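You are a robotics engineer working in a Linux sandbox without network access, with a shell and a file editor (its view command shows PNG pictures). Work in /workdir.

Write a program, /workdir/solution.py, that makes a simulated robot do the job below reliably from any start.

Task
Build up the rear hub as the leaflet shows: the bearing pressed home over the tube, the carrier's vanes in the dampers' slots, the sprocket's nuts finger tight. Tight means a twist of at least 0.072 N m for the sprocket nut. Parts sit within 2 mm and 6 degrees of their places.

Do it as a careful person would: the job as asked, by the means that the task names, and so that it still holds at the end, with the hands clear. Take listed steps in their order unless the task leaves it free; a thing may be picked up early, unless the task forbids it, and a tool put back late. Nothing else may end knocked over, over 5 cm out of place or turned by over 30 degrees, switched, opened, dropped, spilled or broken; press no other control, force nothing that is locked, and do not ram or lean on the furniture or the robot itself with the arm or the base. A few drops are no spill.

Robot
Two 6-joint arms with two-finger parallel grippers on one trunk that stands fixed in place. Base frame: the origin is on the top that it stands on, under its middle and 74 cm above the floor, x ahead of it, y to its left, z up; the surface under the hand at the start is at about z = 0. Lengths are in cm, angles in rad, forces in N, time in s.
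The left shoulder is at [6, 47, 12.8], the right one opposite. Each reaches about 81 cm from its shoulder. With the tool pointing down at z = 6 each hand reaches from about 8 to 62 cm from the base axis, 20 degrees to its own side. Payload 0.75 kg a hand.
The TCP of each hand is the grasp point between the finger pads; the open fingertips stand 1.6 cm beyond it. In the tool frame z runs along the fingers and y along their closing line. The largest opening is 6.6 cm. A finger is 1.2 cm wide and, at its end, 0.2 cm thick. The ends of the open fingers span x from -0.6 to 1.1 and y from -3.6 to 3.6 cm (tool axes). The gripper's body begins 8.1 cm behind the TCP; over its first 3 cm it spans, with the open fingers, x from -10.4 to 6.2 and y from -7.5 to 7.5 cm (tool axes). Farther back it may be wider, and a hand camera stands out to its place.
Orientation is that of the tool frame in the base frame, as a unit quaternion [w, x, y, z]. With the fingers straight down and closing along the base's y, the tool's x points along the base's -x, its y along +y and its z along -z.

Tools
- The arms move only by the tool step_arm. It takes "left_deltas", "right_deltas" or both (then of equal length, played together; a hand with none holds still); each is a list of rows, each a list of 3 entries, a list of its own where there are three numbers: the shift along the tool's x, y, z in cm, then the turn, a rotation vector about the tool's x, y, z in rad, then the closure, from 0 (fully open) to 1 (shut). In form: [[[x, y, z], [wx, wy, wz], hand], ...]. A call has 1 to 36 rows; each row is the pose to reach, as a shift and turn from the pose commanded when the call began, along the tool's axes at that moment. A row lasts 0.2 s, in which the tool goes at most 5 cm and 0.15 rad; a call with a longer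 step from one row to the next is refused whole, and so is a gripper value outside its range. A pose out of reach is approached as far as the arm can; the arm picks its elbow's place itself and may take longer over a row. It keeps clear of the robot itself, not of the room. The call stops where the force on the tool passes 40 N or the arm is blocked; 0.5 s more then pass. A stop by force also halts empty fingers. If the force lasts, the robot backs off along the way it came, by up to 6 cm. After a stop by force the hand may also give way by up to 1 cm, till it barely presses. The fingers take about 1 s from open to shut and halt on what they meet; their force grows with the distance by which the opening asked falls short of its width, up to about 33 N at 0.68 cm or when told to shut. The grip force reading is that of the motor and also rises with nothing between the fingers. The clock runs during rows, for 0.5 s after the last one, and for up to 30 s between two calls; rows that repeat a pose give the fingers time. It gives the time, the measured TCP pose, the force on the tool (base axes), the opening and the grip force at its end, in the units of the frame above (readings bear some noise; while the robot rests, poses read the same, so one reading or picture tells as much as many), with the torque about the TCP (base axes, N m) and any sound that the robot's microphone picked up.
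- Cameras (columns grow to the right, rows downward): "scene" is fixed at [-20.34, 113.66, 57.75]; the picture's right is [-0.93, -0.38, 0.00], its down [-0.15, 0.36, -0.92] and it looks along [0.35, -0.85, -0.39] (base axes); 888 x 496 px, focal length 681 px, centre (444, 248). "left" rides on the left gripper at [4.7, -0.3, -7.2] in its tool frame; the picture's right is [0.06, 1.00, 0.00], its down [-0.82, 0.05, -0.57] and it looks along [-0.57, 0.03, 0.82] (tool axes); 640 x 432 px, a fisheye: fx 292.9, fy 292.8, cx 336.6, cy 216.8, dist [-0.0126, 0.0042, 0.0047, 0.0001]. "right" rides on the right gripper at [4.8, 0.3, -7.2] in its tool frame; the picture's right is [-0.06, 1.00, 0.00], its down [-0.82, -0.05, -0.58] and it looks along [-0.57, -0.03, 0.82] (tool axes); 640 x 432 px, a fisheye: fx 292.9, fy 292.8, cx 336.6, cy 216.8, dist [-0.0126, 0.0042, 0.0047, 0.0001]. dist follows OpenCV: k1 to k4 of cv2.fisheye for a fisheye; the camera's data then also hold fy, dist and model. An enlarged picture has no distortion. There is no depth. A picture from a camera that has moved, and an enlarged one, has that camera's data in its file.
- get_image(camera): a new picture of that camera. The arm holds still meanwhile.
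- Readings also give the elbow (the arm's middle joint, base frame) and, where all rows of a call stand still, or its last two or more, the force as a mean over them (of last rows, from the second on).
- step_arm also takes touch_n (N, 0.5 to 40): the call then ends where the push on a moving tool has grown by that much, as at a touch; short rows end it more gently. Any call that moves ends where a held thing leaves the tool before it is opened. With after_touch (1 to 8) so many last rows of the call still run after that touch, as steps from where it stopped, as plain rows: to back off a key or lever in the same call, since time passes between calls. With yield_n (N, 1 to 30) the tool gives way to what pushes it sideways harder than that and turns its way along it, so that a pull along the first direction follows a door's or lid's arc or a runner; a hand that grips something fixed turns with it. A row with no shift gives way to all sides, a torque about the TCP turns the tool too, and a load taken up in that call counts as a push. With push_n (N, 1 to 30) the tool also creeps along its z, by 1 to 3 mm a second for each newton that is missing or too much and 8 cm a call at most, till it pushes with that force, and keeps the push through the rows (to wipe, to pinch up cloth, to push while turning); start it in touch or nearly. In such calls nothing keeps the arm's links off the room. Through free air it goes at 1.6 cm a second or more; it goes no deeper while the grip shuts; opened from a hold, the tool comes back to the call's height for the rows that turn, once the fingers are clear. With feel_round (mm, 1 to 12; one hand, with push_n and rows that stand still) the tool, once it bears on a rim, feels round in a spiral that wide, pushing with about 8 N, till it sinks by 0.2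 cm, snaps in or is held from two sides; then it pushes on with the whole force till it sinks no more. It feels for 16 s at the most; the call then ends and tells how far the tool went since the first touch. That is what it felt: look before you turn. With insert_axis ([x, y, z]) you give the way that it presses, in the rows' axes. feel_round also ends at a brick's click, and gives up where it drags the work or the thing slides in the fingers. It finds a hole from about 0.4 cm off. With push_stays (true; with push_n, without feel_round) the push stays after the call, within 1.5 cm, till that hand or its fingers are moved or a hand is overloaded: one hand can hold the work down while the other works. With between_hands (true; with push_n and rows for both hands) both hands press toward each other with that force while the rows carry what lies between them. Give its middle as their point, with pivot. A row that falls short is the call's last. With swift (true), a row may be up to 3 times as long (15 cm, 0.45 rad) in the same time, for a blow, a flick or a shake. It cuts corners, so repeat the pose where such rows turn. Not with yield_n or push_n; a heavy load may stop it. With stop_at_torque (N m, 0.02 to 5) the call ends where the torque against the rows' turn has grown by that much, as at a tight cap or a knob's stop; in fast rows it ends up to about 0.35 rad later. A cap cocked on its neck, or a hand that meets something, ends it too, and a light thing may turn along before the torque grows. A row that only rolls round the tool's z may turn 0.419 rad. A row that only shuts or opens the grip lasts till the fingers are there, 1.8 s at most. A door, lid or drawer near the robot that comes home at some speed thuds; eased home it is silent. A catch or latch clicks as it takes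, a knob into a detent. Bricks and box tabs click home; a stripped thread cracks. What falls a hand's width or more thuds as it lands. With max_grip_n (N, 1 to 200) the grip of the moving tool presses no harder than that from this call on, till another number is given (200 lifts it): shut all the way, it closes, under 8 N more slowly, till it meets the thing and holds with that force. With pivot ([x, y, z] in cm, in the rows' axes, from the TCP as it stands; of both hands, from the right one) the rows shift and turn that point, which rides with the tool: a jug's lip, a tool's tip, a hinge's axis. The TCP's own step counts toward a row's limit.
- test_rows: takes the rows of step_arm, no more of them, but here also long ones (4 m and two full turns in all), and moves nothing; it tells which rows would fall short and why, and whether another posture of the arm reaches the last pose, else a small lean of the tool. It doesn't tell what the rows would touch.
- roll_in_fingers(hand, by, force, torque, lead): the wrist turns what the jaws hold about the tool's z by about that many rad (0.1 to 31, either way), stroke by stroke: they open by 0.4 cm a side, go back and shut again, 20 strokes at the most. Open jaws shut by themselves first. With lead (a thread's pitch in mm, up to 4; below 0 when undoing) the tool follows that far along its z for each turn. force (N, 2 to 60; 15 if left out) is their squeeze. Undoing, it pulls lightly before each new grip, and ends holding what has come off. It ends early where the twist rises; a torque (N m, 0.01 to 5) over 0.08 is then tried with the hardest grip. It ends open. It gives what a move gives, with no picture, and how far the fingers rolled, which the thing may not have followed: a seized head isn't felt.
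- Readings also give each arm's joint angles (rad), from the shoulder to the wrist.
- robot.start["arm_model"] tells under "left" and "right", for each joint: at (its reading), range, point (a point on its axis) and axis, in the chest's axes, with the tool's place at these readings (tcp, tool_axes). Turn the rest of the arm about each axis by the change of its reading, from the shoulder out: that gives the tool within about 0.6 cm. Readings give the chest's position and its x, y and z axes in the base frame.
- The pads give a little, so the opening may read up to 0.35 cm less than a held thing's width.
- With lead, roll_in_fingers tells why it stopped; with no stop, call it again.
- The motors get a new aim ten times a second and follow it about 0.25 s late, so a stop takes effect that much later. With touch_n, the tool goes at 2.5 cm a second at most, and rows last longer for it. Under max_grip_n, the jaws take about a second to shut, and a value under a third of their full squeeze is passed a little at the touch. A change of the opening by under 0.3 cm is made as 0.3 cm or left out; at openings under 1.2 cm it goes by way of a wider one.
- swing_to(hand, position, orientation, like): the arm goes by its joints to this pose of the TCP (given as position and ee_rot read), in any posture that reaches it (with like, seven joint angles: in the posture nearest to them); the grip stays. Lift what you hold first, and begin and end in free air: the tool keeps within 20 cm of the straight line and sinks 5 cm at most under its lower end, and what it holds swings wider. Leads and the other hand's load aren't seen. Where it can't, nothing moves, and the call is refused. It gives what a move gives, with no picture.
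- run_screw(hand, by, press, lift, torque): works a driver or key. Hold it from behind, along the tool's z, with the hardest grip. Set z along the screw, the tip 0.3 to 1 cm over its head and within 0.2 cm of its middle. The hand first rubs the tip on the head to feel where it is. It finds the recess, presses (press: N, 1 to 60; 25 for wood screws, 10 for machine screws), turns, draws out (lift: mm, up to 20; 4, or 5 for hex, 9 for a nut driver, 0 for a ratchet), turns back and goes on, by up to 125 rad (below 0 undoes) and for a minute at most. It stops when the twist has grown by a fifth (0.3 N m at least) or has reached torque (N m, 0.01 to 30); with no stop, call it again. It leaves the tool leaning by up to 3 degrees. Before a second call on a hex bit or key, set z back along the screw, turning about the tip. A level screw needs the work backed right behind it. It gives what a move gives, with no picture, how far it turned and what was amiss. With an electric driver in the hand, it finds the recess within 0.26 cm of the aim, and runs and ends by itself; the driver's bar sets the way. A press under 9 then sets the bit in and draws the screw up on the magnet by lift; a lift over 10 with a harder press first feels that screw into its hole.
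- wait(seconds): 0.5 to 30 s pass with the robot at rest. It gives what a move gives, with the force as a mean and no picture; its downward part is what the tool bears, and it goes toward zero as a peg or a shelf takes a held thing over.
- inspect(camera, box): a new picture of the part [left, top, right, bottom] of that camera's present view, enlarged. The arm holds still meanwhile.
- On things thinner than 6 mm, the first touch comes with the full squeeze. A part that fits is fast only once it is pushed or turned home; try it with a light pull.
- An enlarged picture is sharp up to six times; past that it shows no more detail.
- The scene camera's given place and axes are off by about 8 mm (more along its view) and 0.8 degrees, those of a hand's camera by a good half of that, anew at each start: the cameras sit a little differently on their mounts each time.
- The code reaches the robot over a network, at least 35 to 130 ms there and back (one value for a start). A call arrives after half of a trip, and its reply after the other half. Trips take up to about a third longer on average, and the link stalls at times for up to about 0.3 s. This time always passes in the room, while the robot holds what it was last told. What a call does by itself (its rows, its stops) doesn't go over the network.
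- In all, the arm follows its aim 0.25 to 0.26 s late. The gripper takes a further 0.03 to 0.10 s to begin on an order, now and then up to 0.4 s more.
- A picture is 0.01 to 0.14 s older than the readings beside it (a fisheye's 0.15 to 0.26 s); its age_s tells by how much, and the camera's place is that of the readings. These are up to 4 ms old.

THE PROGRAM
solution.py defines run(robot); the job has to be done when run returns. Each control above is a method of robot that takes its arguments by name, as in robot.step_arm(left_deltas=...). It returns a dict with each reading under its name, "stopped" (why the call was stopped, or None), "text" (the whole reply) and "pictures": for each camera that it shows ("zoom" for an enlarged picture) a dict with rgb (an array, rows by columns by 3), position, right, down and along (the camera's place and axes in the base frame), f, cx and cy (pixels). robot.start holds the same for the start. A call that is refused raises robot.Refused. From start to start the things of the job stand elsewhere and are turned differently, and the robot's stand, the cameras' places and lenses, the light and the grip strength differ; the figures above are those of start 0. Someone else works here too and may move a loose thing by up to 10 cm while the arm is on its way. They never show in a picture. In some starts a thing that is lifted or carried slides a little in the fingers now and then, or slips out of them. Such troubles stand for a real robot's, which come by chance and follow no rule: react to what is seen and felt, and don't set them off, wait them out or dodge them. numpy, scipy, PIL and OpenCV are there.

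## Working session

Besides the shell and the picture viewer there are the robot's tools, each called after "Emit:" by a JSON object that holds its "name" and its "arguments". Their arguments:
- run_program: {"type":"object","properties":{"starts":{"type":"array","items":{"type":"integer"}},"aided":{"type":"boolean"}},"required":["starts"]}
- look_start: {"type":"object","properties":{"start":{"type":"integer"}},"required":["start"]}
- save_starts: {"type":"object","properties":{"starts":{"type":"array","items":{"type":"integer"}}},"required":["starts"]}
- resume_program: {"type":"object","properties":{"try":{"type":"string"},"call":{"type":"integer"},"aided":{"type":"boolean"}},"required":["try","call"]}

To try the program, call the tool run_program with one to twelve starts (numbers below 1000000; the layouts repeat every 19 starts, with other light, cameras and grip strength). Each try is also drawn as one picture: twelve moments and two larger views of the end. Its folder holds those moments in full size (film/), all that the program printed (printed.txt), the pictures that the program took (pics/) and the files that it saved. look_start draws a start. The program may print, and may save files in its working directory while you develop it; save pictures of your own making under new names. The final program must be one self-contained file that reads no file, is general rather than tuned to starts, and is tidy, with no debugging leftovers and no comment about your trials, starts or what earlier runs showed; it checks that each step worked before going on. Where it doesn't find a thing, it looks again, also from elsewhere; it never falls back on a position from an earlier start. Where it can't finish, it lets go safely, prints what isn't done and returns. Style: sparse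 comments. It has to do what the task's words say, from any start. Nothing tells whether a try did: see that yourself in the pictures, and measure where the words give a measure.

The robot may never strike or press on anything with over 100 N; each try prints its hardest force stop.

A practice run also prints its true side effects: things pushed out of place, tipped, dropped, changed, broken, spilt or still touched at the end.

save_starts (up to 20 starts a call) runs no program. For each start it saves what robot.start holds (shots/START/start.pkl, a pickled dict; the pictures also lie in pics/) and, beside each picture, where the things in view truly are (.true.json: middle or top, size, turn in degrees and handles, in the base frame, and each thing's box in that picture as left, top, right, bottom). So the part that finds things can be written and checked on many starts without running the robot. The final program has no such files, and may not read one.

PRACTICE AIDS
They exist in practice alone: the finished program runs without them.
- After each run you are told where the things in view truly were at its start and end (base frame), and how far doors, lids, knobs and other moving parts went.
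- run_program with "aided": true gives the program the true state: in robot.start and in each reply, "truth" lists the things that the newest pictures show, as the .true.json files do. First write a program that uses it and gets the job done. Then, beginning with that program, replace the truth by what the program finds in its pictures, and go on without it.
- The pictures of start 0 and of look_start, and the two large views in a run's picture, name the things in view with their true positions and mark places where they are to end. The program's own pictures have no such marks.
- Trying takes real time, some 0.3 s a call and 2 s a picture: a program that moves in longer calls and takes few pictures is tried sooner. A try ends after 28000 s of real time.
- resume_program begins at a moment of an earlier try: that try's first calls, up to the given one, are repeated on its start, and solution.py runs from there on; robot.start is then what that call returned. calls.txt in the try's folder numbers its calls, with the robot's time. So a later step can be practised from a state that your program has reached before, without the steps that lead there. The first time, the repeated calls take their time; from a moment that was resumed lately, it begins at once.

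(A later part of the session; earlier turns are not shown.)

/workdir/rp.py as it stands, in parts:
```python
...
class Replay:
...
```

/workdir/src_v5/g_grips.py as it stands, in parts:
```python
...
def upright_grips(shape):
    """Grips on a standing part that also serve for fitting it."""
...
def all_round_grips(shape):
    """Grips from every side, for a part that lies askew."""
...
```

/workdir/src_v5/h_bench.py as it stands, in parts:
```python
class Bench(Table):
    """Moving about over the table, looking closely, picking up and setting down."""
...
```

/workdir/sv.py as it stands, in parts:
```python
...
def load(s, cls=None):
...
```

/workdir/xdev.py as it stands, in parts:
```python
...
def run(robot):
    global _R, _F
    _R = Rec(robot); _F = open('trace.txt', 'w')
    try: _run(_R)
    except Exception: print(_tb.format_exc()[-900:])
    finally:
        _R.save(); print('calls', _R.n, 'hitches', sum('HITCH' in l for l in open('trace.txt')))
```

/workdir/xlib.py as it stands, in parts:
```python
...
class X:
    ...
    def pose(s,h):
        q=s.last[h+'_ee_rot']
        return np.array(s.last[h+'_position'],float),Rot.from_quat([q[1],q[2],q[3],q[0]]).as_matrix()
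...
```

```bash
cd /workdir && f(){ grep -B$3 -A$4 "$2" runs/035_start$1/trace.txt | cut -c1-165; echo; }; f 233 "damper is not in its seat" 9 0; f 238 "damper is not in its seat" 9 0; f 243 "damper is not in its seat" 9 0; f 233 "slipped off the nut" 14 24; f 235 "held thing left" 12 16
```

```text
 306    lower left -0.07 push 0.1
 307    grasped w 2.98 push 4.3 [0.00 0.00 0.00 deg | 0.01 0.02 0.13]
 310    held 0.34/0.55 slid 0.17 [0.81 -0.23 -1.51 deg | 0.04 0.09 0.12] w 2.98 true d(0.8 0.1) z[9.8, 12.2] yaw -0 tilt 1
 311    match r hub 0.80 n241 [-0.16 -0.10 -0.02 deg | 0.03 -0.02 0.02] true d(0.7 0.2) z[0.0, 7.1] yaw -1 tilt 0
 318    held 0.33/0.53 slid 0.17 [2.01 -0.61 -0.85 deg | -0.01 0.11 0.17] w 2.98 true d(0.8 0.1) z[7.3, 9.8] yaw -0 tilt 0
 327    held 0.24/0.55 slid 0.02 [1.92 -0.62 -0.86 deg | -0.00 0.11 0.17] w 2.98 true d(0.8 0.2) z[7.1, 9.7] yaw -0 tilt 2
 331    lower left 0.39 push 13.0
 331    let go (24.68 2.59 5.72 | 44.0 tilt 0.7) hand tilt 2
 334    match r damper 0.31 n115 [-0.01 -0.16 0.62 deg | 0.14 0.12 -0.22] true d(0.5 0.2) z[5.3, 8.7] yaw -1 tilt 15
 334 !! HITCH the damper is not in its seat

 211    grasped w 2.97 push 5.1 [0.00 0.00 0.00 deg | 0.02 0.04 0.17]
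 214    held 0.35/0.58 slid 0.15 [1.01 -0.75 0.28 deg | -0.01 0.12 0.19] w 2.97 true d(-0.4 0.2) z[10.6, 13.0] yaw -0 tilt 0
 215    match l hub 0.79 n286 [-0.02 -0.25 -0.00 deg | 0.00 -0.15 0.03] true d(-0.4 0.1) z[0.0, 7.1] yaw 0 tilt 0
 221    held 0.36/0.56 slid 0.81 [2.60 -0.45 0.67 deg | 0.23 0.58 -0.30] w 2.97 true d(-0.4 0.6) z[7.3, 10.0] yaw -1 tilt 2
 230    held 0.35/0.60 slid 0.04 [2.76 -0.22 0.74 deg | 0.23 0.60 -0.32] w 2.97 true d(-0.3 0.7) z[7.7, 10.5] yaw 0 tilt 3
 232    lower left 0.88 push 3.8
 233    feel z 7.23  it sank and bears again, or is held from two sides; the commanded pose is now th
 233    let go (17.71 -1.81 5.27 | -154.0 tilt 0.2) hand tilt 3
 236    match l damper 0.25 n116 [-0.16 -0.04 -8.76 deg | 0.18 -0.49 0.20] true d(-0.2 -0.3) z[4.3, 8.8] yaw 6 tilt 16
 236 !! HITCH the damper is not in its seat
--
 366    grasped w 2.97 push 6.9 [0.00 0.00 0.00 deg | -0.01 -0.03 0.06]
 369    held 0.27/0.51 slid 0.08 [0.31 0.01 -0.55 deg | -0.04 -0.02 0.02] w 2.97 true d(-0.4 -0.2) z[9.8, 12.3] yaw 1 tilt 1
 370    match r hub 0.71 n194 [0.12 0.10 0.00 deg | 0.02 0.01 -0.02] true d(-0.4 -0.1) z[0.0, 7.1] yaw 0 tilt 0
 376    held 0.30/0.47 slid 0.74 [-3.85 2.64 0.21 deg | -0.20 -0.28 -0.31] w 2.97 true d(-0.3 -0.4) z[7.6, 10.1] yaw 1 tilt 1
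 382    held 0.25/0.49 slid 0.13 [-3.36 2.16 0.11 deg | -0.16 -0.24 -0.24] w 2.97 true d(-0.4 -0.3) z[7.5, 10.6] yaw 0 tilt 5
 388    held 0.26/0.49 slid 0.07 [-3.11 1.96 0.06 deg | -0.14 -0.22 -0.20] w 2.97 true d(-0.3 -0.3) z[7.7, 10.6] yaw 0 tilt 4
 392    lower left 0.07 push 0.6
 392    let go (17.80 -1.44 5.45 | -154.2 tilt 0.3) hand tilt 4
 395    match r damper 0.35 n122 [-0.08 0.47 -6.10 deg | 0.04 -0.23 0.12] true d(-0.1 -0.3) z[4.4, 8.7] yaw 4 tilt 14
 395 !! HITCH the damper is not in its seat

 269    lower left -0.05 push 1.3
 270    grasped w 2.97 push 2.1 [0.00 0.00 0.00 deg | -0.03 -0.06 0.09]
 273    held 0.12/0.54 slid 1.01 [-0.29 0.65 -0.11 deg | 0.30 0.55 -0.60] w 2.95 true d(-0.4 0.2) z[9.4, 12.4] yaw -1 tilt 4
 274    match r hub 0.78 n227 [-0.54 0.07 -0.07 deg | -0.06 -0.19 -0.04] true d(0.2 0.1) z[0.0, 7.1] yaw 0 tilt 0
 283    held 0.34/0.55 slid 0.02 [-0.22 0.86 -0.11 deg | 0.29 0.55 -0.60] w 2.95 true d(-0.4 0.2) z[7.5, 10.4] yaw -0 tilt 4
 285    lower left 0.81 push 7.3
 286    feel z 7.37 : it sank and bears again, or is held from two sides; the commanded pose is now t
 286    let go (25.89 -6.28 5.18 | -88.0 tilt 1.2) hand tilt 1
 289    match r damper 0.18 n100 [0.00 0.00 -2.73 deg | -0.05 -0.15 0.29] true d(0.0 -0.1) z[4.3, 8.8] yaw -2 tilt 16
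 289 !! HITCH the damper is not in its seat

 882    roll 4.80 q5 2.85 z 9.90 Mz -0.02 w 1.20 [-0.1, 0.7, -0.1] 
 886    roll 5.24 q5 2.85 z 9.71 Mz 0.04 w 1.20 [1.5, -1.6, 0.9] 
 890    roll 5.23 q5 2.85 z 9.56 Mz 0.03 w 1.20 [-0.3, 3.0, 1.3] 
 894    roll 5.24 q5 2.85 z 9.34 Mz 0.00 w 1.20 [1.4, -1.2, -0.9] 
 898    roll 5.24 q5 2.84 z 9.44 Mz 0.03 w 1.20 [0.8, -0.2, -0.1] 
 902    roll 5.23 q5 2.84 z 9.13 Mz 0.03 w 1.20 [0.4, 1.4, -1.0] 
 906    roll 5.24 q5 2.84 z 9.06 Mz 0.04 w 1.20 [0.5, -0.5, 0.0] 
 910    roll 5.24 q5 2.84 z 8.87 Mz 0.08 w 1.20 [-0.7, 1.0, 0.1] 
 911    roll 0.07 q5 2.92 z 8.87 Mz 0.00 w 1.20 [1.7, -1.2, 0.1] 
 912    roll 0.07 q5 2.98 z 8.85 Mz 0.02 w 1.20 [0.8, -2.2, 0.3] 
 913    roll 0.07 q5 3.05 z 8.83 Mz 0.00 w 1.20 [1.4, -1.3, 0.2] 
 914    roll 0.07 q5 3.05 z 8.84 Mz 0.01 w 1.20 [-0.1, 2.6, -0.6] 
 918    roll 5.02 q5 -1.19 z 9.00 Mz -0.01 w 0.00 [-1.2, 1.4, -0.9]  the torque grew by the amount as
 919    roll 0.07 q5 -1.14 z 9.00 Mz 0.02 w 0.00 [-0.5, 0.0, 1.3] 
 919 !! HITCH the fingers have slipped off the nut
 921    lane (array([21.817, -0.399]), array([21.817, -0.399])) []
 923    match l sprocket 0.67 n311 [0.12 0.44 -2.50 deg | 0.19 -0.53 0.00] true d(0.6 -0.1) z[7.7, 8.3] yaw -0 tilt 0
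 924    match l nut 0.62 n114 [0.36 -0.26 -13.20 deg | 0.03 -0.05 -0.67] true d(0.6 -0.1) z[8.3, 9.3] yaw 0 tilt 0
 924    match l nut 0.63 n114 [-0.04 -0.34 46.86 deg | 0.03 -0.05 -0.67] true d(0.6 -0.1) z[8.3, 9.3] yaw 0 tilt 0
 924    match l nut 0.62 n116 [-0.05 -0.38 46.86 deg | 0.03 -0.05 -0.66] true d(0.6 -0.1) z[8.3, 9.3] yaw 0 tilt 0
 924    match l nut 0.61 n116 [-0.00 -0.46 46.87 deg | 0.04 -0.04 -0.64] true d(0.6 -0.1) z[8.3, 9.3] yaw 0 tilt 0
 934    lower left 0.03 push 1.1
 935    bear 0 z 8.96 [0.5, -2.6, 0.8] snap 
 937    roll 5.24 q5 -2.21 z 8.95 Mz -0.16 w 1.20 [1.3, -1.6, 1.9]  the torque grew by the amount as
 938    roll 0.07 q5 -2.17 z 8.95 Mz 0.15 w 1.20 [0.5, 0.7, -0.3] 
 939    roll 0.07 q5 -2.10 z 8.95 Mz 0.10 w 1.18 [-0.3, -1.3, 0.1] 
 940 !! HITCH stopped in row 3 (left hand): the held thing left the tool; the commanded pose is now the measured one
 942    lane (array([22.316, -0.664]), array([22.316, -0.664])) []
 944    match l sprocket 0.74 n252 [-0.00 0.62 0.89 deg | 0.15 0.11 -0.02] true d(0.6 -0.1) z[7.7, 8.3] yaw 0 tilt 0
 945    match l nut 0.69 n118 [-0.23 -0.29 45.86 deg | -0.03 -0.03 -0.02] true d(0.7 -0.1) z[8.3, 9.3] yaw 1 tilt 0
 945    match l nut 0.69 n118 [-0.21 -0.38 45.87 deg | -0.03 -0.02 -0.00] true d(0.7 -0.0) z[8.3, 9.3] yaw 1 tilt 0
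 945    match l nut 0.66 n118 [0.08 -0.43 -14.13 deg | -0.02 -0.02 0.01] true d(0.7 -0.0) z[8.3, 9.3] yaw 1 tilt 0
 945    match l nut 0.65 n117 [0.12 -0.44 -14.12 deg | -0.02 -0.01 0.03] true d(0.7 -0.0) z[8.3, 9.3] yaw 0 tilt 0
 954    lower left 0.03 push 0.2
 955    bear 0 z 9.10 [-1.0, 2.6, -0.9] snap 
 957    roll 5.24 q5 -2.24 z 9.11 Mz -0.24 w 1.20 [0.7, -2.4, 3.0]  the torque grew by the amount as
 958    roll 0.07 q5 -2.20 z 9.11 Mz 0.07 w 1.20 [0.4, -1.0, 0.0] 
 959    roll 0.07 q5 -2.15 z 9.11 Mz 0.21 w 1.20 [0.7, -3.4, 3.0] 
 961 STEP 14 centre_carrier [] t 1476

 397    match l nut 0.77 n120 [0.21 -0.30 -0.58 deg | -0.02 -0.01 0.08] true d(-0.1 -0.0) z[9.0, 10.1] yaw 0 tilt 0
 407    lower left 0.05 push 1.2
 408    bear 0 z 9.62 [-0.8, 1.5, -2.1] snap 
 410    roll 5.00 q5 2.84 z 9.54 Mz 0.00 w 1.22 [1.9, -1.3, 0.0] 
 414    roll 5.23 q5 2.84 z 9.42 Mz 0.01 w 1.22 [0.3, -0.1, 0.8] 
 418    roll 5.24 q5 2.84 z 9.44 Mz -0.01 w 1.22 [0.0, 0.8, 0.8] 
 422    roll 5.24 q5 2.84 z 9.23 Mz 0.06 w 1.22 [2.5, -2.6, 0.2] 
 426    roll 5.24 q5 2.84 z 9.14 Mz 0.01 w 1.22 [-0.3, 2.3, 0.4] 
 430    roll 5.24 q5 2.84 z 9.04 Mz 0.02 w 1.22 [2.3, -4.2, 1.4] 
 434    roll 5.24 q5 2.84 z 8.96 Mz 0.04 w 1.22 [1.0, -1.1, 0.2] 
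 438    roll 5.24 q5 -0.99 z 8.88 Mz -0.09 w 1.22 [-0.4, 2.0, 0.3]  the torque grew by the amount as
 439    roll 0.07 q5 -0.94 z 8.88 Mz 0.14 w 1.18 [-1.5, 2.2, 0.4] 
 440 !! HITCH stopped in row 3 (left hand): the held thing left the tool; the commanded pose is now the measured one
 442    lane (array([19.907, -0.284]), array([21.,  0.])) []
 444    match l sprocket 0.73 n293 [-0.13 0.06 -1.93 deg | 0.17 -0.48 0.01] true d(-0.1 -0.1) z[7.7, 8.3] yaw 1 tilt 0
 445    match l nut 0.64 n122 [-0.01 0.16 -32.00 deg | -0.03 0.03 -0.66] true d(-0.1 -0.1) z[8.3, 9.3] yaw 0 tilt 0
 445    match l nut 0.65 n120 [0.14 0.09 -32.03 deg | -0.02 0.04 -0.64] true d(-0.1 -0.1) z[8.3, 9.3] yaw 0 tilt 0
 445    match l nut 0.66 n122 [0.10 -0.17 28.02 deg | -0.02 0.04 -0.63] true d(-0.1 -0.1) z[8.3, 9.3] yaw 0 tilt 0
 445    match l nut 0.62 n122 [0.26 -0.01 -32.09 deg | -0.01 0.05 -0.61] true d(-0.1 -0.1) z[8.3, 9.3] yaw 0 tilt 0
 450    lower left -0.04 push 1.3
 451    bear 0 z 9.01 [-0.8, 3.3, 0.5] snap 
 453    roll 5.24 q5 -2.00 z 9.00 Mz -0.26 w 1.22 [0.5, -2.2, 4.2]  the torque grew by the amount as
 454    roll 0.07 q5 -1.97 z 9.01 Mz 0.00 w 1.22 [0.4, -0.9, -0.1] 
 455    roll 0.07 q5 -1.92 z 9.01 Mz 0.19 w 1.22 [-1.6, 3.0, -0.5] 
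 457 STEP 11 fit_nut [2] t 697
 457  GRASP nut left (28.29 42.78 0.00 | 7.1 tilt 0.0) span 23 cost 0.0 q5 0.2 w 1.20/2.8 tilt 0
 459    match l nut 0.70 n128 [-0.30 -0.31 0.12 deg | 0.05 -0.02 0.05] true d(-0.5 0.0) z[0.0, 1.1] yaw 1 tilt 0
 465    lower left -0.00 push 1.2
 466    grasped w 1.22 push 4.4 [0.00 0.00 0.00 deg | 0.00 0.17 0.03]
```

```bash
cd /workdir && f(){ grep -B$3 -A$4 "$2" runs/035_start$1/trace.txt | cut -c1-165; echo; }; f 242 "sits badly" 6 14 ; f 240 "cannot be put" 7 8; f 233 "does not get to" 4 3; f 235 "another grip" 3 4
```

```text
 580    roll 0.07 q5 -1.05 z 8.84 Mz 0.19 w 1.22 [-0.9, -0.7, 0.3] 
 582 STEP 13 fit_nut [4] t 949
 582  GRASP nut right (40.03 -3.19 0.00 | 28.6 tilt 0.0) span 55 cost 0.0 q5 -2.2 w 1.20/2.8 tilt 0
 584    match r nut 0.69 n129 [0.38 0.41 -2.15 deg | -0.07 -0.13 0.06] true d(0.2 0.3) z[0.0, 1.1] yaw 1 tilt 0
 590    lower left -0.02 push 1.6
 594    grasped w 1.38 push -1.0 [0.00 0.00 0.00 deg | 0.00 0.13 0.15]
 597 !! HITCH the nut sits badly in the fingers
 597    lane (array([23.546, -2.03 ]), array([23.546, -2.03 ])) []
 599 !! HITCH the nut sits badly in the fingers
 599    lane (array([23.546, -2.03 ]), array([23.546, -2.03 ])) []
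 599  SET DOWN nut
 601    held 0.09/0.69 slid 0.17 [-1.23 -0.11 1.45 deg | -0.00 -0.01 0.19] w 1.22 true d(0.2 0.3) z[2.4, 3.5] yaw 1 tilt 1
 607    lower left 0.39 push 11.1
 607    let go (36.10 -13.93 0.08 | -43.5 tilt 0.4) hand tilt 2
 609  GRASP nut right (36.10 -13.93 0.00 | -43.5 tilt 0.0) span 45 cost 0.0 q5 0.0 w 1.20/2.8 tilt 0
 611    match r nut 0.72 n127 [0.49 0.04 -0.40 deg | 0.01 0.03 0.01] true d(0.2 0.3) z[0.0, 1.1] yaw 1 tilt 0
 619    lower left -0.09 push 1.0
 620    grasped w 1.22 push 5.1 [0.00 0.00 0.00 deg | -0.00 -0.14 0.12]
 623    held 0.07/0.52 slid 0.06 [-0.39 0.17 0.00 deg | -0.01 -0.16 0.17] w 1.22 true d(0.2 0.3) z[13.0, 14.1] yaw 0 tilt 0
 624    match r sprocket 0.67 n273 [-0.01 0.05 0.85 deg | 0.00 -0.05 -0.01] true d(0.1 0.3) z[7.7, 8.3] yaw 0 tilt 0
 633    held 0.13/0.71 slid 0.00 [-0.48 0.20 -0.07 deg | -0.00 -0.16 0.17] w 1.22 true d(0.1 0.3) z[9.8, 10.9] yaw 0 tilt 0
 635    lower left 0.79 push 10.4
 636    feel z 9.40 : it sank and bears again, or is held from two sides; the commanded pose is now t

 528 STEP 12 fit_nut [3] t 827
 528  GRASP nut left (16.01 22.57 0.00 | 0.3 tilt 0.0) span 26 cost 0.0 q5 0.4 w 1.20/2.8 tilt 0
 530    match l nut 0.71 n128 [-0.66 0.03 2.04 deg | -0.04 -0.04 0.06] true d(-0.3 0.2) z[0.0, 1.1] yaw 1 tilt 0
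 535    lower left 0.08 push 0.7
 536    grasped w 1.22 push 5.9 [0.00 0.00 0.00 deg | 0.00 0.02 -0.07]
 539    held 0.15/0.69 slid 0.03 [1.17 -0.11 0.19 deg | 0.01 -0.00 -0.07] w 1.22 true d(-0.1 0.1) z[12.4, 13.5] yaw 0 tilt 0
 540    match l sprocket 0.71 n287 [-0.06 0.13 1.36 deg | -0.01 -0.00 0.02] true d(-0.1 0.1) z[7.7, 8.3] yaw 0 tilt 0
 540 !! HITCH the nut cannot be put in from this grip
 540    lane (array([23.773, -1.308]), array([23.773, -1.308])) []
 542    held 0.15/0.64 slid 0.12 [0.47 0.03 0.34 deg | 0.02 -0.06 0.03] w 1.22 true d(-0.2 0.1) z[12.4, 13.5] yaw -0 tilt 1
 543    match l sprocket 0.73 n291 [-0.18 0.26 -0.07 deg | 0.03 0.03 -0.02] true d(-0.1 0.1) z[7.7, 8.3] yaw 0 tilt 0
 551    held 0.12/0.66 slid 0.01 [0.08 -0.03 0.41 deg | 0.02 -0.07 0.03] w 1.22 true d(-0.2 0.2) z[9.8, 10.9] yaw 0 tilt 1
 554    lower left 0.24 push 9.7
 554    let go (20.85 -4.59 9.22 | 62.5 tilt 0.3) hand tilt 0
 556    lane (array([23.801, -1.274]), array([23.801, -1.274])) []
 559    match l sprocket 0.71 n176 [0.04 0.24 -0.16 deg | 0.00 0.04 -0.01] true d(-0.1 0.1) z[7.7, 8.3] yaw 0 tilt 0

 429    match r damper 0.67 n93 [-0.27 0.32 -0.42 deg | -0.08 -0.12 -0.22] true d(0.7 0.1) z[4.6, 7.0] yaw -0 tilt 0
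 429 STEP 7 insert ['damper', 4] t 0
 429  GRASP damper right (48.87 -15.51 0.00 | -176.7 tilt 0.0) span 53 cost 0.0 q5 1.7 w 2.98/4.8 tilt 0
 431    match r damper 0.65 n132 [-0.27 0.16 -0.40 deg | 0.19 0.26 -0.09] true d(0.5 0.2) z[0.0, 2.4] yaw 0 tilt 0
 439 !! HITCH the hand does not get to its place
 440    lane (array([21.786, -0.448]), array([21.,  0.])) []
 440  GRASP damper right (48.69 -15.78 -0.09 | -177.1 tilt 0.0) span 53 cost 0.0 q5 1.7 w 2.98/4.8 tilt 0
 442    match r damper 0.66 n134 [-0.15 0.37 0.11 deg | 0.01 0.09 0.01] true d(0.5 0.3) z[0.0, 2.4] yaw -0 tilt 0
--
 834    lower left -0.08 push 1.0
 835    grasped w 1.21 push 5.4 [0.00 0.00 0.00 deg | 0.00 0.08 0.13]
 838    held 0.06/0.59 slid 0.06 [1.02 -0.12 0.37 deg | 0.03 0.08 0.10] w 1.21 true d(0.6 -0.0) z[12.5, 13.5] yaw 0 tilt 1
 839    match l sprocket 0.77 n289 [-0.00 0.21 0.30 deg | 0.17 0.28 0.21] true d(0.6 -0.1) z[7.7, 8.3] yaw 0 tilt 0
 847 !! HITCH the hand does not get to its place
 848    lane (array([21.776, -0.394]), array([21.776, -0.394])) []
 850    held 0.07/0.56 slid 0.03 [1.31 -0.31 0.39 deg | 0.03 0.10 0.09] w 1.21 true d(0.6 -0.1) z[12.6, 13.7] yaw -0 tilt 1
 851    match l sprocket 0.78 n280 [-0.03 0.22 0.10 deg | 0.00 -0.03 0.03] true d(0.6 -0.1) z[7.7, 8.3] yaw 0 tilt 0

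 135 STEP 2 insert ['bearing'] t 0
 135  GRASP bearing right (6.73 7.40 0.00 | -0.0 tilt 0.0) span 54 cost 0.0 q5 -0.0 w 3.55/5.2 tilt 0
 138    match r bearing 0.77 n174 [-0.50 0.11 0.00 deg | 0.02 -0.17 -0.27] true d(-0.2 -0.0) z[0.0, 1.2] yaw 0 tilt 0
 138 !! HITCH the bearing needs another grip
 139    lane (array([19.959, -0.248]), array([21.,  0.])) []
 139  GRASP bearing left (6.76 7.24 -0.27 | -0.0 tilt 0.0) span 40 cost 0.6 q5 0.0 w 3.55/5.2 tilt 9
 142    match l bearing 0.77 n173 [0.26 0.11 -0.00 deg | -0.05 0.16 0.28] true d(-0.1 -0.2) z[0.0, 1.2] yaw 0 tilt 0
 152    lower left 0.04 push 0.8
```

```bash
cd /workdir && cat > sl.py <<'E'
# collects the pictures of sight_load from replays
import sys
from rp import *
out=[]
old=Bench.sight_load
def new(self,arm):
    look=arm.look; got=[]
    def lk(*a,**k): v=look(*a,**k); got.append(v); return v
    arm.look=lk; prior=arm.held.copy(); sh=arm.load.shape
    if not hasattr(arm.grip,'first'): arm.grip.first=prior
    try: return old(self,arm)
    finally:
        del arm.look; v=got[0]; t=R.L[R.n][2].get('truth'); t=t['things'] if isinstance(t,dict) else t
        out.append(dict(run=RUN,n=R.n,shape=sh.name,prior=prior,first=arm.grip.first,after=arm.held.copy(),mount=arm.mount,hand=arm.hand,grip=arm.grip.pose,width=arm.width,png=R.files[R.k-1],f=v.f,centre=v.centre,vpose=v.pose,free=np.packbits(v.free),truth=t,
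          stack=[(x.shape.name,x.pose.copy()) for x in self.stack]))
Bench.sight_load=new
for RUN in sys.argv[2:]:
    R=Replay(RUN)
    try: run(R)
    except (StopIteration,IndexError) as e: print(RUN,e,flush=True)
    print(RUN,len(out),flush=True)
    all_round_grips.cache_clear(); upright_grips.cache_clear()
    pickle.dump(out,open(sys.argv[1],'wb'))
E
(python3 sl.py sl1.pkl 035_start{229,231,233,235,236,237} > /tmp/o1 2>&1 & python3 sl.py sl2.pkl 035_start{238,239,240,242,243,246} > /tmp/o2 2>&1; wait); cat /tmp/o1 /tmp/o2
```

```text
035_start229 26
035_start231 53
035_start233 87
035_start235 115
035_start236 142
035_start237 168
035_start238 36
035_start239 65
035_start240 94
035_start242 122
035_start243 150
035_start246 182
```

```bash
cd /workdir && ls && wc -l src/*.py && cat mk.sh
```

```text
__pycache__
c1.py
c2.py
c3.py
c4.py
c5.py
cs.py
cs2.py
dd.py
dev.py
devrobot.py
drops.py
ev.py
f1.py
f2.py
f3.py
f4.py
f5.py
f6.py
f7.py
gt.py
gt240.pkl
gt241.pkl
gt242.pkl
gt243.pkl
gt244.pkl
gt245.pkl
gt246.pkl
gt248.pkl
gt250.pkl
gt257.pkl
gv.py
hp.py
lay.py
lg.py
loc.py
lv.py
m1.py
m2.py
m3.py
meas.py
mem.py
mk.sh
mont.py
pic.py
pics
pl.py
rp.py
runs
s1.py
s2.py
s3.py
s4.py
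s5.py
s6.py
s7.py
shots
sl.py
sl1.pkl
sl2.pkl
sm.sh
solution.py
src
src_old
src_v2
src_v3
src_v4
src_v5
st.py
start0
sub.py
sv.py
t1.py
t2.py
t3.py
t4.py
t5.py
tmp
vt.py
x1.py
x10.py
x11.py
x12.py
x2.py
x2a.py
x3.py
x4.py
x4a.py
x5.py
x6.py
x7.py
x8.py
x9.py
xdev.py
xlib.py
xres.py
   344 src/a_geom.py
   205 src/b_view.py
    77 src/c_kin.py
   233 src/d_arm.py
    37 src/e_cal.py
   294 src/f_table.py
    72 src/g_grips.py
   333 src/h_bench.py
   407 src/i_job.py
  2002 total
#!/bin/bash
# mk.sh extra...  builds solution.py from src + extras
cd /workdir; cat src/[a-y]_*.py "$@" > solution.py; python3 -m py_compile solution.py
```

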